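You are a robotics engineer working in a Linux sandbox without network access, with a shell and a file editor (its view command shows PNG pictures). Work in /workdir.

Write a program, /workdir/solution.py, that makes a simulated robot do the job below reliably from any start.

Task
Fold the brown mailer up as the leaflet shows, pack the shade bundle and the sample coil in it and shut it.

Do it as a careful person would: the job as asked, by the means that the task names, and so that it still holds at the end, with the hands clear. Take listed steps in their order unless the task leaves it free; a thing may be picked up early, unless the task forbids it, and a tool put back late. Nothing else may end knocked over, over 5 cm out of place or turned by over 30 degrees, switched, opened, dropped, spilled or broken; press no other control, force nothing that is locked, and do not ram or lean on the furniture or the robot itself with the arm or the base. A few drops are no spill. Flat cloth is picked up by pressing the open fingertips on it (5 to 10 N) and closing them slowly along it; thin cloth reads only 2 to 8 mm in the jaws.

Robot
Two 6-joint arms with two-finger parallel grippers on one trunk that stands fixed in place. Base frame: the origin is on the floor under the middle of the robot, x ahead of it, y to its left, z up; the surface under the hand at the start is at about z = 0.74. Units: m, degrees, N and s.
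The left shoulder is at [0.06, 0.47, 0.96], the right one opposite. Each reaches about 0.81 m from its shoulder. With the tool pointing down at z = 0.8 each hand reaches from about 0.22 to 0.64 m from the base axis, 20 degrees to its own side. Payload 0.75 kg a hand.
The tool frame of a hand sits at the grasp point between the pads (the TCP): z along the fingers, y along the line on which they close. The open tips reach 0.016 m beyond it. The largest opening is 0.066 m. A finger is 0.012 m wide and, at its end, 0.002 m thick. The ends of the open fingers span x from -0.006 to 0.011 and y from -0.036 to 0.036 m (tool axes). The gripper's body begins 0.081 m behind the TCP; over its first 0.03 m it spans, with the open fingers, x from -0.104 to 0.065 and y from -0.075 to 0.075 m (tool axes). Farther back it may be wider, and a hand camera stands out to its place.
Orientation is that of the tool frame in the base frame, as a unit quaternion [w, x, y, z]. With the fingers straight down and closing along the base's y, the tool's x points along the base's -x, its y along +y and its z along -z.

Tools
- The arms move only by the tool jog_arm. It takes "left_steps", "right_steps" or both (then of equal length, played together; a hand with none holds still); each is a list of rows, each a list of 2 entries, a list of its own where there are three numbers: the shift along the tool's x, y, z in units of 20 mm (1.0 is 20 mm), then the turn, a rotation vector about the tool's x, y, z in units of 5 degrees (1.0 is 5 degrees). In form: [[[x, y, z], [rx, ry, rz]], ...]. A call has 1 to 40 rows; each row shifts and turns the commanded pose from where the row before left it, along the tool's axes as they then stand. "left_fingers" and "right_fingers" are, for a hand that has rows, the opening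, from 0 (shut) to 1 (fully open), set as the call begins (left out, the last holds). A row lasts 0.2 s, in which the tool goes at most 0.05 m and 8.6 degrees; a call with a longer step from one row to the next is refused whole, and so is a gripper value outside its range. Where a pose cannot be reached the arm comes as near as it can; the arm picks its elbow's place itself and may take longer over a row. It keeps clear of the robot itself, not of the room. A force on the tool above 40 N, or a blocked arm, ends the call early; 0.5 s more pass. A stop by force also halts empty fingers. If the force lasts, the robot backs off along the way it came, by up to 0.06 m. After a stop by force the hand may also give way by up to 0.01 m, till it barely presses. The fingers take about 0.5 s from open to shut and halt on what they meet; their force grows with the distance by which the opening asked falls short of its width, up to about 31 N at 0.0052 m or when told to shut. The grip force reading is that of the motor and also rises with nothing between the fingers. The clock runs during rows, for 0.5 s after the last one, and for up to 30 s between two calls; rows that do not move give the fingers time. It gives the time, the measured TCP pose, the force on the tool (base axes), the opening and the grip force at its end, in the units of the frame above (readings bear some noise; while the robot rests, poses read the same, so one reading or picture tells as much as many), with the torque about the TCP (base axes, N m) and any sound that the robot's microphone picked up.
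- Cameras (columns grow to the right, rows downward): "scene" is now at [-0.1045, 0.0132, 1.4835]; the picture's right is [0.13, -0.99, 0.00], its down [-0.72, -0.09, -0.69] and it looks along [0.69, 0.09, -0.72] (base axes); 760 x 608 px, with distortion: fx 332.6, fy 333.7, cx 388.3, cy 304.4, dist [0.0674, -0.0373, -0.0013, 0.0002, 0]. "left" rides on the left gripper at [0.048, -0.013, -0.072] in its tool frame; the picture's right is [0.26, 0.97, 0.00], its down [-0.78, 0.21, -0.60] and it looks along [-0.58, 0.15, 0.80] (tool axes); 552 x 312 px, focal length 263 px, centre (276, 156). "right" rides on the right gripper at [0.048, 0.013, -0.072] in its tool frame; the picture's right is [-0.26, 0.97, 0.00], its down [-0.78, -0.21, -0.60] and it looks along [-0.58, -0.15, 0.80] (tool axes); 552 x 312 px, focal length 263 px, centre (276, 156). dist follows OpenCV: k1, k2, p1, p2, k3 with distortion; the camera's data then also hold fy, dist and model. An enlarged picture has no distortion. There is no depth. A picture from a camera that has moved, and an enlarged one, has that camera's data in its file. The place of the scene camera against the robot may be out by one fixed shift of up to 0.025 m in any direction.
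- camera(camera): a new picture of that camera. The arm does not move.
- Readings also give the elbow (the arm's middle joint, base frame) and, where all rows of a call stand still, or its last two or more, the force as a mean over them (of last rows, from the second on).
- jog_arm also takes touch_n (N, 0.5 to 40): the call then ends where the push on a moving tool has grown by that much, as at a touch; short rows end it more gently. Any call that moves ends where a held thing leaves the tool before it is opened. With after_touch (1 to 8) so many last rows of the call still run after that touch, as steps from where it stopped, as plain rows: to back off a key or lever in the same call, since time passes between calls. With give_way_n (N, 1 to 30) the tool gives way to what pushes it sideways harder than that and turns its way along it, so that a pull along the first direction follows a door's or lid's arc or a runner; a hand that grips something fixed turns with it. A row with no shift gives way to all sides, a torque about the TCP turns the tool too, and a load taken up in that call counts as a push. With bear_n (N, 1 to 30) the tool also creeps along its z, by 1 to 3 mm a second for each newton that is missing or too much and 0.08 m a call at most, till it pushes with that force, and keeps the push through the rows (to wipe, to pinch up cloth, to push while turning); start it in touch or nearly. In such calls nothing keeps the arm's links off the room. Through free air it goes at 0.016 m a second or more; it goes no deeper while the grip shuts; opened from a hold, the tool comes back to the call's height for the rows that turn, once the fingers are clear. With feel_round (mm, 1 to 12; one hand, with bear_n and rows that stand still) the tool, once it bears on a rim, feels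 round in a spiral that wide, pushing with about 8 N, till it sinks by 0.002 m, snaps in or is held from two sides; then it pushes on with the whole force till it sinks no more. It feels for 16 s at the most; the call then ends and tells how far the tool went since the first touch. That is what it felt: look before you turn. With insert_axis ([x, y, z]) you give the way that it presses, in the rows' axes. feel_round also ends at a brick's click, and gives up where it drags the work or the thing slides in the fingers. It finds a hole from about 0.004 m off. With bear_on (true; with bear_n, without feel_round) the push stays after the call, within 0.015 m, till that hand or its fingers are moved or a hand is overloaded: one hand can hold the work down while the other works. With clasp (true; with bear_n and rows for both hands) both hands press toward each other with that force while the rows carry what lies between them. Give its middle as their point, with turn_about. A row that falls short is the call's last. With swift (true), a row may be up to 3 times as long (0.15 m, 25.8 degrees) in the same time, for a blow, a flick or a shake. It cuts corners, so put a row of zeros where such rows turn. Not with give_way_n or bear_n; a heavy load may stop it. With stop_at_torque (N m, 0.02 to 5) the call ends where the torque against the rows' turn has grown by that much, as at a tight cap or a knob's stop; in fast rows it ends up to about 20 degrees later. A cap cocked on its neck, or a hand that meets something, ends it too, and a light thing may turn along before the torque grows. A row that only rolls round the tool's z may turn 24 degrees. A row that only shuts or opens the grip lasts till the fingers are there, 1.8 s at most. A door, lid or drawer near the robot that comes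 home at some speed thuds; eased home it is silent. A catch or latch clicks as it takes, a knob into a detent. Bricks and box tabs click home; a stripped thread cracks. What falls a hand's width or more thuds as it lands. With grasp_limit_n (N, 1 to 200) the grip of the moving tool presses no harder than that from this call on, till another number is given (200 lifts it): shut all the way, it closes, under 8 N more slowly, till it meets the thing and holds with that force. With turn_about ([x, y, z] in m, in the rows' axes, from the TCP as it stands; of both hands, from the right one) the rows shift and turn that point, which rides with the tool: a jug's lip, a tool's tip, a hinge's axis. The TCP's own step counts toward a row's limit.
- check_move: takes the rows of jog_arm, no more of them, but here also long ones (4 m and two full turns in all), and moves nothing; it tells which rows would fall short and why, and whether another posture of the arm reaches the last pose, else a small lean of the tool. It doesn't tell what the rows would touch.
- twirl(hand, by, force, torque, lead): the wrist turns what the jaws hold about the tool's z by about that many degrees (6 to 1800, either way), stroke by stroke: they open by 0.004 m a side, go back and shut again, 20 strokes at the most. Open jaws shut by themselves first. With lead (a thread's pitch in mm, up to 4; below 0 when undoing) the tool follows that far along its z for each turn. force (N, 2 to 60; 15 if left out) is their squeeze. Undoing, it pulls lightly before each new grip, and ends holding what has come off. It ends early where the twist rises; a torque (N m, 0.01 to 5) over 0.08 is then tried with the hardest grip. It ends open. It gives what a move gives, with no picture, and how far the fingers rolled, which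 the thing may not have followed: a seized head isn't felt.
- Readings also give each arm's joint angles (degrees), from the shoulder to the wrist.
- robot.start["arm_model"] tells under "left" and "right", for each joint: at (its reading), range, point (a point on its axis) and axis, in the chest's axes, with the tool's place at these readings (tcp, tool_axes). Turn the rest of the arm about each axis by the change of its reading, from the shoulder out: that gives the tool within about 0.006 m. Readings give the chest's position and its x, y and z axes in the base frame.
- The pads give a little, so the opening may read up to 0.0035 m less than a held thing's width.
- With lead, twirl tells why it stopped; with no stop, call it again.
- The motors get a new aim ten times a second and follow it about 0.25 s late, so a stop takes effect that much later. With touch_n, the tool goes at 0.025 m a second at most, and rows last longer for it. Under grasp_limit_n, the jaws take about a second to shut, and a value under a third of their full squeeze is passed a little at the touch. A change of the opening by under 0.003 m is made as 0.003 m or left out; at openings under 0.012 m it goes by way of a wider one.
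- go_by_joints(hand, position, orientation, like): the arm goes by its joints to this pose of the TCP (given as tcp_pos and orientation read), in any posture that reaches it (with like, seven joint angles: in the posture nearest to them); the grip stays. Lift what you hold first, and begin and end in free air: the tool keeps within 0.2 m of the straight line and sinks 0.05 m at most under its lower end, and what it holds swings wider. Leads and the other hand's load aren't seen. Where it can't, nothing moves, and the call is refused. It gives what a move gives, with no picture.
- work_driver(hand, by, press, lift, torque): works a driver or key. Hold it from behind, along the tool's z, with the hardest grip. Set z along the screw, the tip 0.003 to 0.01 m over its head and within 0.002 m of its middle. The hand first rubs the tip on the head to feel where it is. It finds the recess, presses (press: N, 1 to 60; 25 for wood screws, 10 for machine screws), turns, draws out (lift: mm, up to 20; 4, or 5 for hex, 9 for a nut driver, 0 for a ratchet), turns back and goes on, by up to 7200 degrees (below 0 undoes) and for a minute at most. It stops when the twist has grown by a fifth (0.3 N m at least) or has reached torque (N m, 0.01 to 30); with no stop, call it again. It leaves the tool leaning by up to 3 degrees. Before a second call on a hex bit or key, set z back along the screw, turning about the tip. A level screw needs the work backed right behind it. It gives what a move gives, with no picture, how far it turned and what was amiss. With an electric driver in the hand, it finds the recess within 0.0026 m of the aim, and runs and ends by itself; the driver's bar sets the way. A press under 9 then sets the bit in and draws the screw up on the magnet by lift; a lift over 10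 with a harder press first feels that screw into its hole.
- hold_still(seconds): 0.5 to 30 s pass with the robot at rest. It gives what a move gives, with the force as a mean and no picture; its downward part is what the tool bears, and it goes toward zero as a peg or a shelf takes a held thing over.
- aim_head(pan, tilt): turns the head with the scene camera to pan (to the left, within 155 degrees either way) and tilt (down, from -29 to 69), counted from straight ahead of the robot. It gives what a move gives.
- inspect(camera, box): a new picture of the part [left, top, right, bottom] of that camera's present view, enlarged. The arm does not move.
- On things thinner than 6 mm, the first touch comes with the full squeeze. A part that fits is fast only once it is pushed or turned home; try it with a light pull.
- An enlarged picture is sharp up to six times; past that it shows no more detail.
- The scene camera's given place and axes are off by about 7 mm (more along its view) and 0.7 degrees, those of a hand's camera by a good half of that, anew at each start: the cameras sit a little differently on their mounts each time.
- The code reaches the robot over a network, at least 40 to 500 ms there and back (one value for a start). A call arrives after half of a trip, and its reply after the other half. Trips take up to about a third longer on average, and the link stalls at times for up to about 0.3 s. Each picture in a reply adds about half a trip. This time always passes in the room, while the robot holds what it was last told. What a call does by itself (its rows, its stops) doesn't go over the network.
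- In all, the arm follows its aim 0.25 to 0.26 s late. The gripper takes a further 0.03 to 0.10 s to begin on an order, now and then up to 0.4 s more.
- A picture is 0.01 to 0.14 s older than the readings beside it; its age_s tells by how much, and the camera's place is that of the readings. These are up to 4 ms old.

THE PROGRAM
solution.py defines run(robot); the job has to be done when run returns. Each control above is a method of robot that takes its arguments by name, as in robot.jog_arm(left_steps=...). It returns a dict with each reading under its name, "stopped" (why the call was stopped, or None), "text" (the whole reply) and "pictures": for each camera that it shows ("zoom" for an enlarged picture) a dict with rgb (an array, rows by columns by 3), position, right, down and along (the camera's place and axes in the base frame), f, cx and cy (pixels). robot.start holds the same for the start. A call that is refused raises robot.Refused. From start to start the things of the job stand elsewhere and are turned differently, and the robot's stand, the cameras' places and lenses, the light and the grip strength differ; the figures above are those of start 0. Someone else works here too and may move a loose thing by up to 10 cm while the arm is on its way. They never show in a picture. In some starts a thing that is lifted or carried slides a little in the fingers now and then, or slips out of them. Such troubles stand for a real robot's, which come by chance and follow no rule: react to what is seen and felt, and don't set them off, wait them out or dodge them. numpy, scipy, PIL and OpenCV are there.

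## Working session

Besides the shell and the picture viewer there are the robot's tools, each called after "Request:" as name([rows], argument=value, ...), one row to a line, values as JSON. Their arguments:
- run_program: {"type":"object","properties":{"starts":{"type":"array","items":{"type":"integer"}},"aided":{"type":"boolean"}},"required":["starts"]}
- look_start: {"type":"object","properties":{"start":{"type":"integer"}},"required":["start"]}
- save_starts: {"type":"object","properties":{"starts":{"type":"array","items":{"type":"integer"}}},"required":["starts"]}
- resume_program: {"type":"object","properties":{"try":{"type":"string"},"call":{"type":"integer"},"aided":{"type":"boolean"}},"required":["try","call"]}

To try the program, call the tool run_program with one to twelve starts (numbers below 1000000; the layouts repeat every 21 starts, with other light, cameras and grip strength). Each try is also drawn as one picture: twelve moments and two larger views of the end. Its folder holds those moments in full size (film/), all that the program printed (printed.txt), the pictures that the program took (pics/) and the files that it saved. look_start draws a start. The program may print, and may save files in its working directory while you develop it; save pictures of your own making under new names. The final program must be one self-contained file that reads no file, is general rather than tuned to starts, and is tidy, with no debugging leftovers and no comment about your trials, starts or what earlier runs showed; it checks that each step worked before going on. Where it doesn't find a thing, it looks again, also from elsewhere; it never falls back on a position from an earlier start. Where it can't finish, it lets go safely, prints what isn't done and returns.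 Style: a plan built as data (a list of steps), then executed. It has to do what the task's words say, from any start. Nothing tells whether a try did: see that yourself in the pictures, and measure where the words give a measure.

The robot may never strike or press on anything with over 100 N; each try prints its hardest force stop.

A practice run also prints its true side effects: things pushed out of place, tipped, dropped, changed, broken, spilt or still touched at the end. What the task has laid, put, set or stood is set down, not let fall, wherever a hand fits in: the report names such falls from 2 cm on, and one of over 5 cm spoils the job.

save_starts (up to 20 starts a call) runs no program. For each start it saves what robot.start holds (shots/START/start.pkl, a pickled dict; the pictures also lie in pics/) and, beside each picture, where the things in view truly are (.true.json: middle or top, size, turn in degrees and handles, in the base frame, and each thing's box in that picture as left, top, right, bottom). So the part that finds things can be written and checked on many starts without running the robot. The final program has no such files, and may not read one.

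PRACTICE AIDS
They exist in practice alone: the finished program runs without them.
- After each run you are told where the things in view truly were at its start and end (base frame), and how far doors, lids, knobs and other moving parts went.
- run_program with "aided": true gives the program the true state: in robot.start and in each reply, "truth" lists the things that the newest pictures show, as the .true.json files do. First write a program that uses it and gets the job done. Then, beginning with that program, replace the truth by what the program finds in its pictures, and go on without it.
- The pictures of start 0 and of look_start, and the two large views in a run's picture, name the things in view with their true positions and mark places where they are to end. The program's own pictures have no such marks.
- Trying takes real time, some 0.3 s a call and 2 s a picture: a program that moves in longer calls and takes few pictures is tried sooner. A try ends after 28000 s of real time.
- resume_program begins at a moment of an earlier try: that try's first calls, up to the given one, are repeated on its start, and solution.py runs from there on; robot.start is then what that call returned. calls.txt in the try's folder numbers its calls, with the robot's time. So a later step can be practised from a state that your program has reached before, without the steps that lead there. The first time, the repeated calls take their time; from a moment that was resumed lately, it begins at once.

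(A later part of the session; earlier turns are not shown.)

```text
truly, at the end (base frame, m): brown mailer middle [0.355, 0.0, 0.741], turned -91.0 degrees; sample coil middle [0.354, 0.001, 0.769], turned -102.0 degrees; brown mailer right wall top middle [0.353, -0.091, 0.801], turned to 89.5 degrees (shut 90.0, open 0.0); brown mailer left wall top middle [0.357, 0.09, 0.801], turned to 87.5 degrees (shut 90.0, open 0.0); brown mailer right outer wall middle [0.353, -0.094, 0.771], turned to 89.5 degrees (shut 90.0, open 0.0); brown mailer left outer wall middle [0.357, 0.093, 0.771], turned to 89.5 degrees (shut 90.0, open 0.0); brown mailer right front ear middle [0.323, -0.09, 0.77], turned to 89.4 degrees (shut 90.0, open 0.0); brown mailer left front ear middle [0.328, 0.09, 0.77], turned to 89.4 degrees (shut 90.0, open 0.0); brown mailer right inner wall middle [0.353, -0.087, 0.772], turned to 89.8 degrees (shut 90.0, open 0.0); brown mailer left inner wall middle [0.357, 0.086, 0.772], turned to 91.8 degrees (shut 90.0, open 0.0); brown mailer right lid wing middle [0.354, -0.079, 0.777], turned to 99.2 degrees (shut 90.0, open 0.0); brown mailer left lid wing middle [0.358, 0.078, 0.777], turned to 98.9 degrees (shut 90.0, open 0.0); brown mailer lid middle [0.355, 0.0, 0.798], turned to 91.4 degrees (shut 90.0, open 0.0); brown mailer front wall middle [0.303, 0.001, 0.771], turned to 89.2 degrees (shut 90.0, open 0.0); brown mailer tuck flap middle [0.306, 0.001, 0.77], turned to 88.1 degrees (shut 90.0, open 0.0); brown mailer back wall middle [0.406, -0.002, 0.771], turned to 91.2 degrees (shut 90.0, open 0.0)
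truly, parts that move: brown mailer back wall turns from 90 (shut) to 0 (open) degrees: -0 at the start, -0.6 to 157.6 on the way, 91.2 at the end; brown mailer lid turns from 90 (shut) to 0 (open) degrees: -0 at the start, -73.4 to 91.4 on the way, 91.4 at the end; brown mailer left lid wing turns from 90 (shut) to 0 (open) degrees: 0 at the start, -1.5 to 172 on the way, 98.9 at the end; brown mailer left back ear turns from 90 (shut) to 0 (open) degrees: 0 at the start, -67.2 to 158 on the way, 89.5 at the end; brown mailer tuck flap turns from 90 (shut) to 0 (open) degrees: -0 at the start, -0.9 to 116.7 on the way, 88.1 at the end; brown mailer left outer wall turns from 90 (shut) to 0 (open) degrees: -0 at the start, -0 to 90.3 on the way, 89.5 at the end; brown mailer right front ear turns from 90 (shut) to 0 (open) degrees: -0 at the start, -27 to 161.1 on the way, 89.4 at the end; brown mailer left wall top turns from 90 (shut) to 0 (open) degrees: -0 at the start, -0.1 to 88.7 on the way, 87.5 at the end

start 264: the program ran to its end; ended at 1134 s after 413 calls; force stops 0; side effects: none; picture: runs/098_start264/film.png
truly, at the start (base frame, m): brown mailer middle [0.401, 0.007, 0.741], turned -43.0 degrees; shade bundle middle [0.534, -0.311, 0.748], turned -62.0 degrees; brown mailer inside top [0.404, 0.01, 0.743], turned -43.0 degrees; sample coil middle [0.325, 0.315, 0.749], turned 19.0 degrees; brown mailer left back ear middle [0.372, 0.142, 0.741], turned to 0.0 degrees (shut 90.0, open 0.0); brown mailer left lid wing middle [0.434, 0.196, 0.741], turned to 0.0 degrees (shut 90.0, open 0.0); brown mailer left wall top middle [0.286, 0.113, 0.741], turned to -0.0 degrees (shut 90.0, open 0.0); brown mailer left outer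 wall middle [0.311, 0.091, 0.741], turned to -0.0 degrees (shut 90.0, open 0.0); brown mailer left inner wall middle [0.263, 0.134, 0.741], turned to -0.0 degrees (shut 90.0, open 0.0); brown mailer back wall middle [0.456, 0.067, 0.741], turned to -0.0 degrees (shut 90.0, open 0.0); brown mailer lid middle [0.51, 0.125, 0.741], turned to -0.0 degrees (shut 90.0, open 0.0); brown mailer front wall middle [0.347, -0.052, 0.741], turned to 0.0 degrees (shut 90.0, open 0.0); brown mailer right front ear middle [0.43, -0.127, 0.741], turned to -0.0 degrees (shut 90.0, open 0.0); brown mailer tuck flap middle [0.561, 0.181, 0.741], turned to -0.0 degrees (shut 90.0, open 0.0); brown mailer left front ear middle [0.265, 0.025, 0.741], turned to -0.0 degrees (shut 90.0, open 0.0); brown mailer right outer wall middle [0.492, -0.076, 0.741], turned to -0.0 degrees (shut 90.0, open 0.0)
truly, at the end (base frame, m): brown mailer middle [0.359, 0.003, 0.741], turned -88.0 degrees; sample coil middle [0.361, 0.003, 0.769], turned 113.0 degrees; brown mailer left wall top middle [0.355, 0.093, 0.801], turned to 87.8 degrees (shut 90.0, open 0.0); brown mailer right wall top middle [0.362, -0.087, 0.801], turned to 88.5 degrees (shut 90.0, open 0.0); brown mailer left outer wall middle [0.355, 0.096, 0.771], turned to 89.5 degrees (shut 90.0, open 0.0); brown mailer left front ear middle [0.326, 0.092, 0.77], turned to 89.4 degrees (shut 90.0, open 0.0); brown mailer right outer wall middle [0.362, -0.091, 0.771], turned to 89.5 degrees (shut 90.0, open 0.0); brown mailer left inner wall middle [0.356, 0.089, 0.772], turned to 91.5 degrees (shut 90.0, open 0.0); brown mailer right front ear middle [0.333, -0.088, 0.77], turned to 89.4 degrees (shut 90.0, open 0.0); brown mailer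 left lid wing middle [0.357, 0.081, 0.777], turned to 100.1 degrees (shut 90.0, open 0.0); brown mailer right inner wall middle [0.362, -0.084, 0.772], turned to 90.8 degrees (shut 90.0, open 0.0); brown mailer right lid wing middle [0.363, -0.075, 0.777], turned to 99.8 degrees (shut 90.0, open 0.0); brown mailer lid middle [0.359, 0.003, 0.798], turned to 91.4 degrees (shut 90.0, open 0.0); brown mailer front wall middle [0.307, 0.001, 0.771], turned to 89.2 degrees (shut 90.0, open 0.0); brown mailer tuck flap middle [0.31, 0.001, 0.77], turned to 88.2 degrees (shut 90.0, open 0.0); brown mailer back wall middle [0.41, 0.005, 0.771], turned to 91.3 degrees (shut 90.0, open 0.0)
truly, parts that move: brown mailer left back ear turns from 90 (shut) to 0 (open) degrees: 0 at the start, -64.8 to 162.6 on the way, 89.5 at the end; brown mailer left lid wing turns from 90 (shut) to 0 (open) degrees: 0 at the start, -0.9 to 172 on the way, 100.1 at the end; brown mailer left wall top turns from 90 (shut) to 0 (open) degrees: -0 at the start, -0.1 to 99.1 on the way, 87.8 at the end; brown mailer left outer wall turns from 90 (shut) to 0 (open) degrees: -0 at the start, -0 to 90.5 on the way, 89.5 at the end; brown mailer left inner wall turns from 90 (shut) to 0 (open) degrees: -0 at the start, -0 to 111.1 on the way, 91.5 at the end; brown mailer back wall turns from 90 (shut) to 0 (open) degrees: -0 at the start, -0.6 to 156.8 on the way, 91.3 at the end; brown mailer lid turns from 90 (shut) to 0 (open) degrees: -0 at the start, -71.9 to 91.4 on the way, 91.4 at the end; brown mailer front wall turns from 90 (shut) to 0 (open) degrees: 0 at the start, 0 to 145.5 on the way, 89.2 at the end

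start 217: the program ran to its end; ended at 1106 s after 401 calls; force stops 0; side effects: none; picture: runs/098_start217/film.png
truly, at the start (base frame, m): brown mailer middle [0.361, 0.077, 0.741], turned -103.0 degrees; shade bundle middle [0.481, -0.248, 0.748], turned 151.0 degrees; brown mailer inside top [0.365, 0.076, 0.743], turned -103.0 degrees; sample coil middle [0.553, 0.373, 0.749], turned 158.0 degrees; brown mailer right wall top middle [0.324, -0.074, 0.741], turned to -0.0 degrees (shut 90.0, open 0.0); brown mailer right outer wall middle [0.332, -0.042, 0.741], turned to -0.0 degrees (shut 90.0, open 0.0); brown mailer right inner wall middle [0.317, -0.105, 0.741], turned to -0.0 degrees (shut 90.0, open 0.0); brown mailer right back ear middle [0.412, -0.051, 0.741], turned to 0.0 degrees (shut 90.0, open 0.0); brown mailer right front ear middle [0.257, -0.014, 0.741], turned to -0.0 degrees (shut 90.0, open 0.0); brown mailer right lid wing middle [0.493, -0.061, 0.741], turned to 0.0 degrees (shut 90.0, open 0.0); brown mailer back wall middle [0.44, 0.058, 0.741], turned to -0.0 degrees (shut 90.0, open 0.0); brown mailer front wall middle [0.282, 0.096, 0.741], turned to 0.0 degrees (shut 90.0, open 0.0); brown mailer lid middle [0.517, 0.04, 0.741], turned to -0.0 degrees (shut 90.0, open 0.0); brown mailer tuck flap middle [0.59, 0.022, 0.741], turned to -0.0 degrees (shut 90.0, open 0.0); brown mailer left back ear middle [0.464, 0.168, 0.741], turned to 0.0 degrees (shut 90.0, open 0.0); brown mailer left outer wall middle [0.389, 0.197, 0.741], turned to -0.0 degrees (shut 90.0, open 0.0)
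truly, at the end (base frame, m): brown mailer middle [0.354, 0.001, 0.741], turned -91.0 degrees; sample coil middle [0.354, 0.004, 0.769], turned -111.0 degrees; brown mailer left wall top middle [0.356, 0.091, 0.801], turned to 88.2 degrees (shut 90.0, open 0.0); brown mailer right wall top middle [0.353, -0.089, 0.8], turned to 90.5 degrees (shut 90.0, open 0.0); brown mailer left outer wall middle [0.356, 0.095, 0.771], turned to 89.5 degrees (shut 90.0, open 0.0); brown mailer left front ear middle [0.326, 0.092, 0.77], turned to 89.4 degrees (shut 90.0, open 0.0); brown mailer right outer wall middle [0.353, -0.092, 0.771], turned to 89.5 degrees (shut 90.0, open 0.0); brown mailer left inner wall middle [0.355, 0.088, 0.772], turned to 91.1 degrees (shut 90.0, open 0.0); brown mailer right front ear middle [0.324, -0.089, 0.77], turned to 89.4 degrees (shut 90.0, open 0.0); brown mailer left lid wing middle [0.357, 0.079, 0.777], turned to 99.8 degrees (shut 90.0, open 0.0); brown mailer right inner wall middle [0.353, -0.085, 0.772], turned to 88.8 degrees (shut 90.0, open 0.0); brown mailer right lid wing middle [0.355, -0.077, 0.777], turned to 99.8 degrees (shut 90.0, open 0.0); brown mailer lid middle [0.355, 0.001, 0.798], turned to 91.5 degrees (shut 90.0, open 0.0); brown mailer front wall middle [0.303, 0.002, 0.771], turned to 89.2 degrees (shut 90.0, open 0.0); brown mailer tuck flap middle [0.306, 0.002, 0.77], turned to 88.1 degrees (shut 90.0, open 0.0); brown mailer back wall middle [0.405, 0.001, 0.771], turned to 91.2 degrees (shut 90.0, open 0.0)
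truly, parts that move: brown mailer right wall top turns from 90 (shut) to 0 (open) degrees: -0 at the start, -0 to 98.4 on the way, 90.5 at the end; brown mailer right outer wall turns from 90 (shut) to 0 (open) degrees: -0 at the start, -0 to 90.5 on the way, 89.5 at the end; brown mailer right inner wall turns from 90 (shut) to 0 (open) degrees: -0 at the start, -0 to 112 on the way, 88.8 at the end; brown mailer right back ear turns from 90 (shut) to 0 (open) degrees: 0 at the start, -67.4 to 160.9 on the way, 89.5 at the end; brown mailer right front ear turns from 90 (shut) to 0 (open) degrees: -0 at the start, -22.8 to 160.3 on the way, 89.4 at the end; brown mailer right lid wing turns from 90 (shut) to 0 (open) degrees: 0 at the start, -15.7 to 172 on the way, 99.8 at the end; brown mailer back wall turns from 90 (shut) to 0 (open) degrees: -0 at the start, -0.6 to 157.6 on the way, 91.2 at the end; brown mailer front wall turns from 90 (shut) to 0 (open) degrees: 0 at the start, 0 to 144.6 on the way, 89.2 at the end

start 239: the program ran to its end; ended at 1115 s after 404 calls; force stops 0; side effects: none; picture: runs/098_start239/film.png
truly, at the start (base frame, m): brown mailer middle [0.364, -0.09, 0.741], turned -120.0 degrees; shade bundle middle [0.342, -0.406, 0.748], turned 142.0 degrees; brown mailer inside top [0.368, -0.092, 0.743], turned -120.0 degrees; sample coil middle [0.317, 0.314, 0.749], turned -49.0 degrees; brown mailer left front ear middle [0.351, 0.047, 0.741], turned to -0.0 degrees (shut 90.0, open 0.0); brown mailer left outer wall middle [0.426, 0.017, 0.741], turned to -0.0 degrees (shut 90.0, open 0.0); brown mailer left wall top middle [0.442, 0.045, 0.741], turned to -0.0 degrees (shut 90.0, open 0.0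); brown mailer left inner wall middle [0.458, 0.073, 0.741], turned to -0.0 degrees (shut 90.0, open 0.0); brown mailer right lid wing middle [0.452, -0.26, 0.741], turned to 0.0 degrees (shut 90.0, open 0.0); brown mailer front wall middle [0.294, -0.05, 0.741], turned to 0.0 degrees (shut 90.0, open 0.0); brown mailer right back ear middle [0.377, -0.227, 0.741], turned to 0.0 degrees (shut 90.0, open 0.0); brown mailer lid middle [0.503, -0.17, 0.741], turned to -0.0 degrees (shut 90.0, open 0.0); brown mailer left back ear middle [0.489, -0.032, 0.741], turned to 0.0 degrees (shut 90.0, open 0.0); brown mailer back wall middle [0.435, -0.13, 0.741], turned to -0.0 degrees (shut 90.0, open 0.0); brown mailer right outer wall middle [0.303, -0.197, 0.741], turned to -0.0 degrees (shut 90.0, open 0.0); brown mailer right wall top middle [0.287, -0.225, 0.741], turned to -0.0 degrees (shut 90.0, open 0.0)
truly, at the end (base frame, m): brown mailer middle [0.353, -0.004, 0.741], turned -88.0 degrees; sample coil middle [0.354, -0.003, 0.769], turned 43.0 degrees; brown mailer right wall top middle [0.356, -0.094, 0.8], turned to 92.2 degrees (shut 90.0, open 0.0); brown mailer left wall top middle [0.351, 0.086, 0.801], turned to 87.9 degrees (shut 90.0, open 0.0); brown mailer right outer wall middle [0.356, -0.098, 0.771], turned to 89.5 degrees (shut 90.0, open 0.0); brown mailer right front ear middle [0.326, -0.095, 0.77], turned to 89.4 degrees (shut 90.0, open 0.0); brown mailer left outer wall middle [0.351, 0.089, 0.771], turned to 89.5 degrees (shut 90.0, open 0.0); brown mailer right inner wall middle [0.356, -0.09, 0.772], turned to 87.1 degrees (shut 90.0, open 0.0); brown mailer right lid wing middle [0.357, -0.082, 0.777], turned to 99.6 degrees (shut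 90.0, open 0.0); brown mailer left front ear middle [0.322, 0.085, 0.77], turned to 89.4 degrees (shut 90.0, open 0.0); brown mailer left inner wall middle [0.351, 0.082, 0.772], turned to 91.4 degrees (shut 90.0, open 0.0); brown mailer left lid wing middle [0.352, 0.074, 0.777], turned to 100.6 degrees (shut 90.0, open 0.0); brown mailer lid middle [0.354, -0.004, 0.798], turned to 91.4 degrees (shut 90.0, open 0.0); brown mailer front wall middle [0.301, -0.005, 0.771], turned to 89.2 degrees (shut 90.0, open 0.0); brown mailer tuck flap middle [0.304, -0.005, 0.77], turned to 88.2 degrees (shut 90.0, open 0.0); brown mailer back wall middle [0.404, -0.003, 0.771], turned to 91.3 degrees (shut 90.0, open 0.0)
truly, parts that move: brown mailer left front ear turns from 90 (shut) to 0 (open) degrees: -0 at the start, -22.6 to 158 on the way, 89.4 at the end; brown mailer left outer wall turns from 90 (shut) to 0 (open) degrees: -0 at the start, -0 to 90.4 on the way, 89.5 at the end; brown mailer left wall top turns from 90 (shut) to 0 (open) degrees: -0 at the start, -0 to 99.2 on the way, 87.9 at the end; brown mailer left inner wall turns from 90 (shut) to 0 (open) degrees: -0 at the start, -0 to 111.2 on the way, 91.4 at the end; brown mailer right lid wing turns from 90 (shut) to 0 (open) degrees: 0 at the start, -16.4 to 172 on the way, 99.6 at the end; brown mailer front wall turns from 90 (shut) to 0 (open) degrees: 0 at the start, 0 to 144.5 on the way, 89.2 at the end; brown mailer right back ear turns from 90 (shut) to 0 (open) degrees: 0 at the start, -69.4 to 158.5 on the way, 89.5 at the end; brown mailer lid turns from 90 (shut) to 0 (open) degrees: -0 at the start, -74.2 to 91.4 on the way, 91.4 at the end

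start 290: the program ran to its end; ended at 1162 s after 418 calls; force stops 0; side effects: none; picture: runs/098_start290/film.png
truly, at the start (base frame, m): brown mailer middle [0.398, 0.115, 0.741], turned -87.0 degrees; shade bundle middle [0.341, -0.301, 0.748], turned 80.0 degrees; brown mailer inside top [0.402, 0.115, 0.743], turned -87.0 degrees; sample coil middle [0.516, 0.324, 0.749], turned 1.0 degrees; brown mailer right front ear middle [0.325, -0.002, 0.741], turned to -0.0 degrees (shut 90.0, open 0.0); brown mailer right wall top middle [0.407, -0.041, 0.741], turned to -0.0 degrees (shut 90.0, open 0.0); brown mailer right outer wall middle [0.405, -0.008, 0.741], turned to -0.0 degrees (shut 90.0, open 0.0); brown mailer right inner wall middle [0.409, -0.073, 0.741], turned to -0.0 degrees (shut 90.0, open 0.0); brown mailer right back ear middle [0.484, 0.007, 0.741], turned to 0.0 degrees (shut 90.0, open 0.0); brown mailer front wall middle [0.317, 0.11, 0.741], turned to 0.0 degrees (shut 90.0, open 0.0); brown mailer back wall middle [0.479, 0.12, 0.741], turned to -0.0 degrees (shut 90.0, open 0.0); brown mailer right lid wing middle [0.564, 0.021, 0.741], turned to 0.0 degrees (shut 90.0, open 0.0); brown mailer left front ear middle [0.311, 0.222, 0.741], turned to -0.0 degrees (shut 90.0, open 0.0); brown mailer left outer wall middle [0.39, 0.238, 0.741], turned to -0.0 degrees (shut 90.0, open 0.0); brown mailer lid middle [0.558, 0.124, 0.741], turned to -0.0 degrees (shut 90.0, open 0.0); brown mailer left wall top middle [0.388, 0.27, 0.741], turned to -0.0 degrees (shut 90.0, open 0.0)
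truly, at the end (base frame, m): brown mailer middle [0.352, 0.003, 0.741], turned -89.0 degrees; sample coil middle [0.355, 0.005, 0.769], turned 97.0 degrees; brown mailer left wall top middle [0.351, 0.093, 0.801], turned to 88.5 degrees (shut 90.0, open 0.0); brown mailer right wall top middle [0.353, -0.088, 0.801], turned to 88.8 degrees (shut 90.0, open 0.0); brown mailer left outer wall middle [0.351, 0.096, 0.771], turned to 89.5 degrees (shut 90.0, open 0.0); brown mailer right outer wall middle [0.353, -0.091, 0.771], turned to 89.5 degrees (shut 90.0, open 0.0); brown mailer left front ear middle [0.322, 0.092, 0.77], turned to 89.4 degrees (shut 90.0, open 0.0); brown mailer right front ear middle [0.324, -0.088, 0.77], turned to 89.4 degrees (shut 90.0, open 0.0); brown mailer left inner wall middle [0.351, 0.089, 0.772], turned to 90.8 degrees (shut 90.0, open 0.0); brown mailer right inner wall middle [0.353, -0.084, 0.772], turned to 90.5 degrees (shut 90.0, open 0.0); brown mailer left lid wing middle [0.352, 0.081, 0.777], turned to 100.5 degrees (shut 90.0, open 0.0); brown mailer right lid wing middle [0.354, -0.076, 0.777], turned to 99.6 degrees (shut 90.0, open 0.0); brown mailer lid middle [0.352, 0.003, 0.798], turned to 91.4 degrees (shut 90.0, open 0.0); brown mailer front wall middle [0.3, 0.002, 0.771], turned to 89.2 degrees (shut 90.0, open 0.0); brown mailer tuck flap middle [0.303, 0.002, 0.77], turned to 88.2 degrees (shut 90.0, open 0.0); brown mailer back wall middle [0.403, 0.003, 0.771], turned to 91.3 degrees (shut 90.0, open 0.0)
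truly, parts that move: brown mailer right front ear turns from 90 (shut) to 0 (open) degrees: -0 at the start, -23.2 to 154.6 on the way, 89.4 at the end; brown mailer right wall top turns from 90 (shut) to 0 (open) degrees: -0 at the start, -0.1 to 98.8 on the way, 88.8 at the end; brown mailer right outer wall turns from 90 (shut) to 0 (open) degrees: -0 at the start, -0 to 90.4 on the way, 89.5 at the end; brown mailer right inner wall turns from 90 (shut) to 0 (open) degrees: -0 at the start, -0 to 111.4 on the way, 90.5 at the end; brown mailer right back ear turns from 90 (shut) to 0 (open) degrees: 0 at the start, -72.6 to 157.2 on the way, 89.5 at the end; brown mailer front wall turns from 90 (shut) to 0 (open) degrees: 0 at the start, 0 to 144.7 on the way, 89.2 at the end; brown mailer back wall turns from 90 (shut) to 0 (open) degrees: -0 at the start, -0.6 to 159.3 on the way, 91.3 at the end; brown mailer right lid wing turns from 90 (shut) to 0 (open) degrees: 0 at the start, -12.7 to 172 on the way, 99.6 at the end

start 208: the program ran to its end; ended at 1172 s after 412 calls; force stops 0; side effects: none; picture: runs/098_start208/film.png
truly, at the start (base frame, m): brown mailer middle [0.38, -0.117, 0.741], turned -133.0 degrees; shade bundle middle [0.4, -0.409, 0.748], turned -52.0 degrees; brown mailer inside top [0.383, -0.119, 0.743], turned -133.0 degrees; sample coil middle [0.401, 0.346, 0.749], turned 3.0 degrees; brown mailer right back ear middle [0.361, -0.253, 0.741], turned to 0.0 degrees (shut 90.0, open 0.0); brown mailer right outer wall middle [0.296, -0.206, 0.741], turned to -0.0 degrees (shut 90.0, open 0.0); brown mailer right wall top middle [0.274, -0.23, 0.741], turned to -0.0 degrees (shut 90.0, open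 0.0); brown mailer right inner wall middle [0.252, -0.254, 0.741], turned to -0.0 degrees (shut 90.0, open 0.0); brown mailer right lid wing middle [0.427, -0.302, 0.741], turned to 0.0 degrees (shut 90.0, open 0.0); brown mailer back wall middle [0.44, -0.172, 0.741], turned to -0.0 degrees (shut 90.0, open 0.0); brown mailer front wall middle [0.322, -0.061, 0.741], turned to 0.0 degrees (shut 90.0, open 0.0); brown mailer left front ear middle [0.4, 0.02, 0.741], turned to -0.0 degrees (shut 90.0, open 0.0); brown mailer right front ear middle [0.245, -0.144, 0.741], turned to -0.0 degrees (shut 90.0, open 0.0); brown mailer lid middle [0.497, -0.227, 0.741], turned to -0.0 degrees (shut 90.0, open 0.0); brown mailer left outer wall middle [0.465, -0.027, 0.741], turned to -0.0 degrees (shut 90.0, open 0.0); brown mailer tuck flap middle [0.553, -0.279, 0.741], turned to -0.0 degrees (shut 90.0, open 0.0)
truly, at the end (base frame, m): brown mailer middle [0.36, -0.001, 0.741], turned -88.0 degrees; sample coil middle [0.362, -0.002, 0.769], turned 101.0 degrees; brown mailer left wall top middle [0.357, 0.09, 0.801], turned to 87.9 degrees (shut 90.0, open 0.0); brown mailer right wall top middle [0.362, -0.091, 0.801], turned to 88.3 degrees (shut 90.0, open 0.0); brown mailer left outer wall middle [0.357, 0.093, 0.771], turned to 89.5 degrees (shut 90.0, open 0.0); brown mailer right outer wall middle [0.362, -0.094, 0.771], turned to 89.5 degrees (shut 90.0, open 0.0); brown mailer right front ear middle [0.333, -0.091, 0.77], turned to 89.4 degrees (shut 90.0, open 0.0); brown mailer left front ear middle [0.328, 0.089, 0.77], turned to 89.4 degrees (shut 90.0, open 0.0); brown mailer left inner wall middle [0.357, 0.086, 0.772], turned to 91.4 degrees (shut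 90.0, open 0.0); brown mailer right inner wall middle [0.362, -0.087, 0.772], turned to 91.0 degrees (shut 90.0, open 0.0); brown mailer left lid wing middle [0.358, 0.078, 0.777], turned to 100.0 degrees (shut 90.0, open 0.0); brown mailer right lid wing middle [0.363, -0.078, 0.777], turned to 100.8 degrees (shut 90.0, open 0.0); brown mailer lid middle [0.36, 0.0, 0.798], turned to 91.4 degrees (shut 90.0, open 0.0); brown mailer front wall middle [0.308, -0.002, 0.771], turned to 89.2 degrees (shut 90.0, open 0.0); brown mailer tuck flap middle [0.311, -0.002, 0.77], turned to 88.2 degrees (shut 90.0, open 0.0); brown mailer back wall middle [0.41, 0.001, 0.771], turned to 91.3 degrees (shut 90.0, open 0.0)
truly, parts that move: brown mailer right back ear turns from 90 (shut) to 0 (open) degrees: 0 at the start, -65.1 to 161.5 on the way, 89.5 at the end; brown mailer right outer wall turns from 90 (shut) to 0 (open) degrees: -0 at the start, -0 to 90.5 on the way, 89.5 at the end; brown mailer right wall top turns from 90 (shut) to 0 (open) degrees: -0 at the start, -0 to 97.8 on the way, 88.3 at the end; brown mailer right inner wall turns from 90 (shut) to 0 (open) degrees: -0 at the start, -0 to 110 on the way, 91 at the end; brown mailer right lid wing turns from 90 (shut) to 0 (open) degrees: 0 at the start, -15.5 to 172 on the way, 100.8 at the end; brown mailer back wall turns from 90 (shut) to 0 (open) degrees: -0 at the start, -0.7 to 156.9 on the way, 91.3 at the end; brown mailer front wall turns from 90 (shut) to 0 (open) degrees: 0 at the start, 0 to 144.8 on the way, 89.2 at the end; brown mailer left front ear turns from 90 (shut) to 0 (open) degrees: -0 at the start, -23.5 to 155.5 on the way, 89.4 at the end

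start 221: the program ran to its end; ended at 1045 s after 411 calls; force stops 0; side effects: none; picture: runs/098_start221/film.png
truly, at the start (base frame, m): brown mailer middle [0.485, 0.015, 0.741], turned 73.0 degrees; shade bundle middle [0.377, -0.266, 0.748], turned 26.0 degrees; brown mailer inside top [0.481, 0.016, 0.743], turned 73.0 degrees; sample coil middle [0.35, 0.295, 0.749], turned -9.0 degrees; brown mailer tuck flap middle [0.259, 0.082, 0.741], turned to -0.0 degrees (shut 90.0, open 0.0); brown mailer lid middle [0.331, 0.06, 0.741], turned to -0.0 degrees (shut 90.0, open 0.0); brown mailer left lid wing middle [0.302, -0.039, 0.741], turned to 0.0 degrees (shut 90.0, open 0.0); brown mailer right lid wing middle [0.361, 0.16, 0.741], turned to 0.0 degrees (shut 90.0, open 0.0); brown mailer left back ear middle [0.377, -0.07, 0.741], turned to 0.0 degrees (shut 90.0, open 0.0); brown mailer back wall middle [0.407, 0.038, 0.741], turned to -0.0 degrees (shut 90.0, open 0.0); brown mailer left inner wall middle [0.432, -0.165, 0.741], turned to -0.0 degrees (shut 90.0, open 0.0); brown mailer left wall top middle [0.441, -0.135, 0.741], turned to -0.0 degrees (shut 90.0, open 0.0); brown mailer right back ear middle [0.441, 0.145, 0.741], turned to 0.0 degrees (shut 90.0, open 0.0); brown mailer left outer wall middle [0.45, -0.103, 0.741], turned to -0.0 degrees (shut 90.0, open 0.0); brown mailer right outer wall middle [0.52, 0.133, 0.741], turned to -0.0 degrees (shut 90.0, open 0.0); brown mailer left front ear middle [0.53, -0.116, 0.741], turned to -0.0 degrees (shut 90.0, open 0.0)
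truly, at the end (base frame, m): brown mailer middle [0.355, -0.002, 0.741], turned -88.0 degrees; sample coil middle [0.355, -0.002, 0.769], turned 82.0 degrees; brown mailer left wall top middle [0.353, 0.089, 0.801], turned to 88.4 degrees (shut 90.0, open 0.0); brown mailer right wall top middle [0.358, -0.092, 0.8], turned to 90.7 degrees (shut 90.0, open 0.0); brown mailer left outer wall middle [0.353, 0.092, 0.771], turned to 89.5 degrees (shut 90.0, open 0.0); brown mailer right outer wall middle [0.358, -0.095, 0.771], turned to 89.5 degrees (shut 90.0, open 0.0); brown mailer right front ear middle [0.329, -0.092, 0.77], turned to 89.4 degrees (shut 90.0, open 0.0); brown mailer left front ear middle [0.323, 0.088, 0.77], turned to 89.4 degrees (shut 90.0, open 0.0); brown mailer left inner wall middle [0.353, 0.085, 0.772], turned to 90.9 degrees (shut 90.0, open 0.0); brown mailer right inner wall middle [0.358, -0.088, 0.772], turned to 88.6 degrees (shut 90.0, open 0.0); brown mailer left lid wing middle [0.354, 0.077, 0.777], turned to 99.1 degrees (shut 90.0, open 0.0); brown mailer right lid wing middle [0.359, -0.08, 0.777], turned to 99.1 degrees (shut 90.0, open 0.0); brown mailer lid middle [0.356, -0.002, 0.798], turned to 91.4 degrees (shut 90.0, open 0.0); brown mailer front wall middle [0.303, -0.003, 0.771], turned to 89.1 degrees (shut 90.0, open 0.0); brown mailer tuck flap middle [0.306, -0.003, 0.77], turned to 88.2 degrees (shut 90.0, open 0.0); brown mailer back wall middle [0.406, 0.0, 0.771], turned to 91.3 degrees (shut 90.0, open 0.0)
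truly, parts that move: brown mailer tuck flap turns from 90 (shut) to 0 (open) degrees: -0 at the start, -0 to 116.7 on the way, 88.2 at the end; brown mailer lid turns from 90 (shut) to 0 (open) degrees: -0 at the start, -72.5 to 91.4 on the way, 91.4 at the end; brown mailer left lid wing turns from 90 (shut) to 0 (open) degrees: 0 at the start, -0.9 to 172 on the way, 99.1 at the end; brown mailer right lid wing turns from 90 (shut) to 0 (open) degrees: 0 at the start, -15.6 to 172 on the way, 99.1 at the end; brown mailer left back ear turns from 90 (shut) to 0 (open) degrees: 0 at the start, -64.1 to 159.6 on the way, 89.5 at the end; brown mailer back wall turns from 90 (shut) to 0 (open) degrees: -0 at the start, -0.6 to 156.6 on the way, 91.3 at the end; brown mailer left inner wall turns from 90 (shut) to 0 (open) degrees: -0 at the start, -0 to 109.1 on the way, 90.9 at the end; brown mailer left wall top turns from 90 (shut) to 0 (open) degrees: -0 at the start, -0 to 98.7 on the way, 88.4 at the end

start 271: the program ran to its end; ended at 993 s after 408 calls; force stops 0; side effects: none; picture: runs/098_start271/film.png
truly, at the start (base frame, m): brown mailer middle [0.381, -0.117, 0.741], turned -133.0 degrees; shade bundle middle [0.4, -0.408, 0.748], turned -52.0 degrees; brown mailer inside top [0.383, -0.119, 0.743], turned -133.0 degrees; sample coil middle [0.401, 0.346, 0.749], turned 3.0 degrees; brown mailer left front ear middle [0.4, 0.02, 0.741], turned to -0.0 degrees (shut 90.0, open 0.0); brown mailer right lid wing middle [0.427, -0.302, 0.741], turned to 0.0 degrees (shut 90.0, open 0.0); brown mailer right back ear middle [0.362, -0.253, 0.741], turned to 0.0 degrees (shut 90.0, open 0.0); brown mailer front wall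 middle [0.322, -0.061, 0.741], turned to 0.0 degrees (shut 90.0, open 0.0); brown mailer left outer wall middle [0.465, -0.027, 0.741], turned to -0.0 degrees (shut 90.0, open 0.0); brown mailer left wall top middle [0.487, -0.003, 0.741], turned to -0.0 degrees (shut 90.0, open 0.0); brown mailer left inner wall middle [0.509, 0.02, 0.741], turned to -0.0 degrees (shut 90.0, open 0.0); brown mailer lid middle [0.497, -0.226, 0.741], turned to -0.0 degrees (shut 90.0, open 0.0); brown mailer right wall top middle [0.274, -0.23, 0.741], turned to -0.0 degrees (shut 90.0, open 0.0); brown mailer tuck flap middle [0.553, -0.278, 0.741], turned to -0.0 degrees (shut 90.0, open 0.0); brown mailer right outer wall middle [0.296, -0.206, 0.741], turned to -0.0 degrees (shut 90.0, open 0.0); brown mailer right inner wall middle [0.252, -0.253, 0.741], turned to -0.0 degrees (shut 90.0, open 0.0)
truly, at the end (base frame, m): brown mailer middle [0.357, 0.001, 0.741], turned -90.0 degrees; sample coil middle [0.358, 0.0, 0.769], turned 100.0 degrees; brown mailer left wall top middle [0.358, 0.091, 0.801], turned to 88.3 degrees (shut 90.0, open 0.0); brown mailer right wall top middle [0.357, -0.09, 0.801], turned to 88.7 degrees (shut 90.0, open 0.0); brown mailer left outer wall middle [0.358, 0.094, 0.771], turned to 89.5 degrees (shut 90.0, open 0.0); brown mailer right outer wall middle [0.357, -0.093, 0.771], turned to 89.5 degrees (shut 90.0, open 0.0); brown mailer left front ear middle [0.328, 0.091, 0.77], turned to 89.4 degrees (shut 90.0, open 0.0); brown mailer right front ear middle [0.328, -0.089, 0.77], turned to 89.4 degrees (shut 90.0, open 0.0); brown mailer left inner wall middle [0.358, 0.087, 0.772], turned to 91.0 degrees (shut 90.0, open 0.0); brown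 mailer right inner wall middle [0.357, -0.086, 0.772], turned to 90.6 degrees (shut 90.0, open 0.0); brown mailer left lid wing middle [0.359, 0.079, 0.777], turned to 99.2 degrees (shut 90.0, open 0.0); brown mailer right lid wing middle [0.358, -0.078, 0.777], turned to 99.2 degrees (shut 90.0, open 0.0); brown mailer lid middle [0.358, 0.001, 0.798], turned to 91.4 degrees (shut 90.0, open 0.0); brown mailer front wall middle [0.305, 0.001, 0.771], turned to 89.2 degrees (shut 90.0, open 0.0); brown mailer tuck flap middle [0.308, 0.001, 0.77], turned to 88.2 degrees (shut 90.0, open 0.0); brown mailer back wall middle [0.408, 0.001, 0.771], turned to 91.3 degrees (shut 90.0, open 0.0)
truly, parts that move: brown mailer left front ear turns from 90 (shut) to 0 (open) degrees: -0 at the start, -24.4 to 155.9 on the way, 89.4 at the end; brown mailer right lid wing turns from 90 (shut) to 0 (open) degrees: 0 at the start, -12.1 to 172 on the way, 99.2 at the end; brown mailer right back ear turns from 90 (shut) to 0 (open) degrees: 0 at the start, -72.3 to 157.9 on the way, 89.5 at the end; brown mailer front wall turns from 90 (shut) to 0 (open) degrees: 0 at the start, 0 to 145.1 on the way, 89.2 at the end; brown mailer left outer wall turns from 90 (shut) to 0 (open) degrees: -0 at the start, -0 to 90.5 on the way, 89.5 at the end; brown mailer left wall top turns from 90 (shut) to 0 (open) degrees: -0 at the start, -0 to 99.1 on the way, 88.3 at the end; brown mailer left inner wall turns from 90 (shut) to 0 (open) degrees: -0 at the start, -0 to 111.5 on the way, 91 at the end; brown mailer lid turns from 90 (shut) to 0 (open) degrees: -0 at the start, -74.8 to 91.4 on the way, 91.4 at the end

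start 246: the program ran to its end; ended at 1149 s after 400 calls; force stops 0; side effects: none; picture: runs/098_start246/film.png
truly, at the start (base frame, m): brown mailer middle [0.393, 0.064, 0.741], turned 28.0 degrees; shade bundle middle [0.56, -0.28, 0.748], turned -24.0 degrees; brown mailer inside top [0.391, 0.067, 0.743], turned 28.0 degrees; sample coil middle [0.507, 0.28, 0.749], turned 57.0 degrees; brown mailer left front ear middle [0.33, -0.059, 0.741], turned to -0.0 degrees (shut 90.0, open 0.0); brown mailer back wall middle [0.355, 0.136, 0.741], turned to -0.0 degrees (shut 90.0, open 0.0); brown mailer left outer wall middle [0.284, 0.007, 0.741], turned to -0.0 degrees (shut 90.0, open 0.0); brown mailer left wall top middle [0.255, -0.009, 0.741], turned to -0.0 degrees (shut 90.0, open 0.0); brown mailer lid middle [0.318, 0.206, 0.741], turned to -0.0 degrees (shut 90.0, open 0.0); brown mailer left inner wall middle [0.226, -0.023, 0.741], turned to -0.0 degrees (shut 90.0, open 0.0); brown mailer front wall middle [0.43, -0.008, 0.741], turned to 0.0 degrees (shut 90.0, open 0.0); brown mailer left back ear middle [0.256, 0.082, 0.741], turned to 0.0 degrees (shut 90.0, open 0.0); brown mailer left lid wing middle [0.227, 0.158, 0.741], turned to 0.0 degrees (shut 90.0, open 0.0); brown mailer tuck flap middle [0.283, 0.273, 0.741], turned to -0.0 degrees (shut 90.0, open 0.0); brown mailer right back ear middle [0.456, 0.186, 0.741], turned to 0.0 degrees (shut 90.0, open 0.0); brown mailer right lid wing middle [0.41, 0.254, 0.741], turned to 0.0 degrees (shut 90.0, open 0.0)
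truly, at the end (base frame, m): brown mailer middle [0.351, -0.002, 0.741], turned -89.0 degrees; sample coil middle [0.352, -0.004, 0.769], turned -143.0 degrees; brown mailer left wall top middle [0.35, 0.088, 0.8], turned to 90.8 degrees (shut 90.0, open 0.0); brown mailer right wall top middle [0.352, -0.093, 0.801], turned to 89.2 degrees (shut 90.0, open 0.0); brown mailer left outer wall middle [0.35, 0.091, 0.771], turned to 89.5 degrees (shut 90.0, open 0.0); brown mailer left front ear middle [0.32, 0.087, 0.77], turned to 89.4 degrees (shut 90.0, open 0.0); brown mailer right outer wall middle [0.353, -0.096, 0.771], turned to 89.5 degrees (shut 90.0, open 0.0); brown mailer right front ear middle [0.323, -0.093, 0.77], turned to 89.4 degrees (shut 90.0, open 0.0); brown mailer left inner wall middle [0.35, 0.084, 0.772], turned to 88.5 degrees (shut 90.0, open 0.0); brown mailer right inner wall middle [0.352, -0.089, 0.772], turned to 90.1 degrees (shut 90.0, open 0.0); brown mailer left lid wing middle [0.351, 0.076, 0.777], turned to 99.9 degrees (shut 90.0, open 0.0); brown mailer right lid wing middle [0.353, -0.081, 0.777], turned to 99.8 degrees (shut 90.0, open 0.0); brown mailer lid middle [0.351, -0.002, 0.798], turned to 91.4 degrees (shut 90.0, open 0.0); brown mailer front wall middle [0.299, -0.003, 0.771], turned to 89.2 degrees (shut 90.0, open 0.0); brown mailer tuck flap middle [0.302, -0.003, 0.77], turned to 88.2 degrees (shut 90.0, open 0.0); brown mailer back wall middle [0.402, -0.002, 0.771], turned to 91.3 degrees (shut 90.0, open 0.0)
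truly, parts that move: brown mailer left front ear turns from 90 (shut) to 0 (open) degrees: -0 at the start, -27.9 to 158.7 on the way, 89.4 at the end; brown mailer back wall turns from 90 (shut) to 0 (open) degrees: -0 at the start, -0.6 to 160 on the way, 91.3 at the end; brown mailer left outer wall turns from 90 (shut) to 0 (open) degrees: -0 at the start, -0 to 90.4 on the way, 89.5 at the end; brown mailer left wall top turns from 90 (shut) to 0 (open) degrees: -0 at the start, -0 to 99.3 on the way, 90.8 at the end; brown mailer lid turns from 90 (shut) to 0 (open) degrees: -0 at the start, -74.3 to 91.4 on the way, 91.4 at the end; brown mailer left inner wall turns from 90 (shut) to 0 (open) degrees: -0 at the start, -0 to 109.1 on the way, 88.5 at the end; brown mailer front wall turns from 90 (shut) to 0 (open) degrees: 0 at the start, 0 to 146.7 on the way, 89.2 at the end; brown mailer left back ear turns from 90 (shut) to 0 (open) degrees: 0 at the start, -74.9 to 158.9 on the way, 89.5 at the end

start 207: the program ran to its end; ended at 1144 s after 409 calls; force stops 0; side effects: none; picture: runs/098_start207/film.png
truly, at the start (base frame, m): brown mailer middle [0.365, -0.017, 0.741], turned 138.0 degrees; shade bundle middle [0.504, -0.343, 0.748], turned 154.0 degrees; brown mailer inside top [0.363, -0.02, 0.743], turned 138.0 degrees; sample coil middle [0.425, 0.289, 0.749], turned 170.0 degrees; brown mailer left back ear middle [0.396, -0.151, 0.741], turned to 0.0 degrees (shut 90.0, open 0.0); brown mailer right front ear middle [0.335, 0.117, 0.741], turned to -0.0 degrees (shut 90.0, open 0.0); brown mailer left lid wing middle [0.335, -0.206, 0.741], turned to 0.0 degrees (shut 90.0, open 0.0); brown mailer left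 outer wall middle [0.457, -0.099, 0.741], turned to -0.0 degrees (shut 90.0, open 0.0); brown mailer left wall top middle [0.482, -0.121, 0.741], turned to -0.0 degrees (shut 90.0, open 0.0); brown mailer back wall middle [0.311, -0.077, 0.741], turned to -0.0 degrees (shut 90.0, open 0.0); brown mailer left inner wall middle [0.505, -0.142, 0.741], turned to -0.0 degrees (shut 90.0, open 0.0); brown mailer front wall middle [0.419, 0.043, 0.741], turned to 0.0 degrees (shut 90.0, open 0.0); brown mailer lid middle [0.258, -0.136, 0.741], turned to -0.0 degrees (shut 90.0, open 0.0); brown mailer right outer wall middle [0.274, 0.065, 0.741], turned to -0.0 degrees (shut 90.0, open 0.0); brown mailer right wall top middle [0.249, 0.087, 0.741], turned to -0.0 degrees (shut 90.0, open 0.0); brown mailer right inner wall middle [0.225, 0.108, 0.741], turned to -0.0 degrees (shut 90.0, open 0.0)
truly, at the end (base frame, m): brown mailer middle [0.355, 0.001, 0.741], turned -89.0 degrees; sample coil middle [0.357, -0.001, 0.769], turned -100.0 degrees; brown mailer right wall top middle [0.356, -0.09, 0.801], turned to 88.5 degrees (shut 90.0, open 0.0); brown mailer left wall top middle [0.354, 0.091, 0.801], turned to 88.1 degrees (shut 90.0, open 0.0); brown mailer left outer wall middle [0.354, 0.094, 0.771], turned to 89.5 degrees (shut 90.0, open 0.0); brown mailer right outer wall middle [0.356, -0.093, 0.771], turned to 89.5 degrees (shut 90.0, open 0.0); brown mailer right front ear middle [0.326, -0.09, 0.77], turned to 89.4 degrees (shut 90.0, open 0.0); brown mailer left front ear middle [0.325, 0.09, 0.77], turned to 89.4 degrees (shut 90.0, open 0.0); brown mailer left inner wall middle [0.354, 0.087, 0.772], turned to 91.2 degrees (shut 90.0, open 0.0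); brown mailer right inner wall middle [0.356, -0.086, 0.772], turned to 90.8 degrees (shut 90.0, open 0.0); brown mailer right lid wing middle [0.357, -0.078, 0.777], turned to 99.8 degrees (shut 90.0, open 0.0); brown mailer left lid wing middle [0.355, 0.079, 0.777], turned to 100.0 degrees (shut 90.0, open 0.0); brown mailer lid middle [0.355, 0.001, 0.798], turned to 91.4 degrees (shut 90.0, open 0.0); brown mailer front wall middle [0.303, 0.0, 0.771], turned to 89.2 degrees (shut 90.0, open 0.0); brown mailer tuck flap middle [0.306, 0.0, 0.77], turned to 88.1 degrees (shut 90.0, open 0.0); brown mailer back wall middle [0.406, 0.001, 0.771], turned to 91.2 degrees (shut 90.0, open 0.0)
truly, parts that move: brown mailer left back ear turns from 90 (shut) to 0 (open) degrees: 0 at the start, -69.9 to 159.3 on the way, 89.5 at the end; brown mailer right front ear turns from 90 (shut) to 0 (open) degrees: -0 at the start, -24.8 to 155 on the way, 89.4 at the end; brown mailer left lid wing turns from 90 (shut) to 0 (open) degrees: 0 at the start, -0.6 to 172 on the way, 100 at the end; brown mailer left outer wall turns from 90 (shut) to 0 (open) degrees: -0 at the start, -0 to 90.4 on the way, 89.5 at the end; brown mailer left wall top turns from 90 (shut) to 0 (open) degrees: -0 at the start, -0 to 98.8 on the way, 88.1 at the end; brown mailer back wall turns from 90 (shut) to 0 (open) degrees: -0 at the start, -0.5 to 158.4 on the way, 91.2 at the end; brown mailer left inner wall turns from 90 (shut) to 0 (open) degrees: -0 at the start, -0 to 111.8 on the way, 91.2 at the end; brown mailer front wall turns from 90 (shut) to 0 (open) degrees: 0 at the start, 0 to 145.3 on the way, 89.2 at the end
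```

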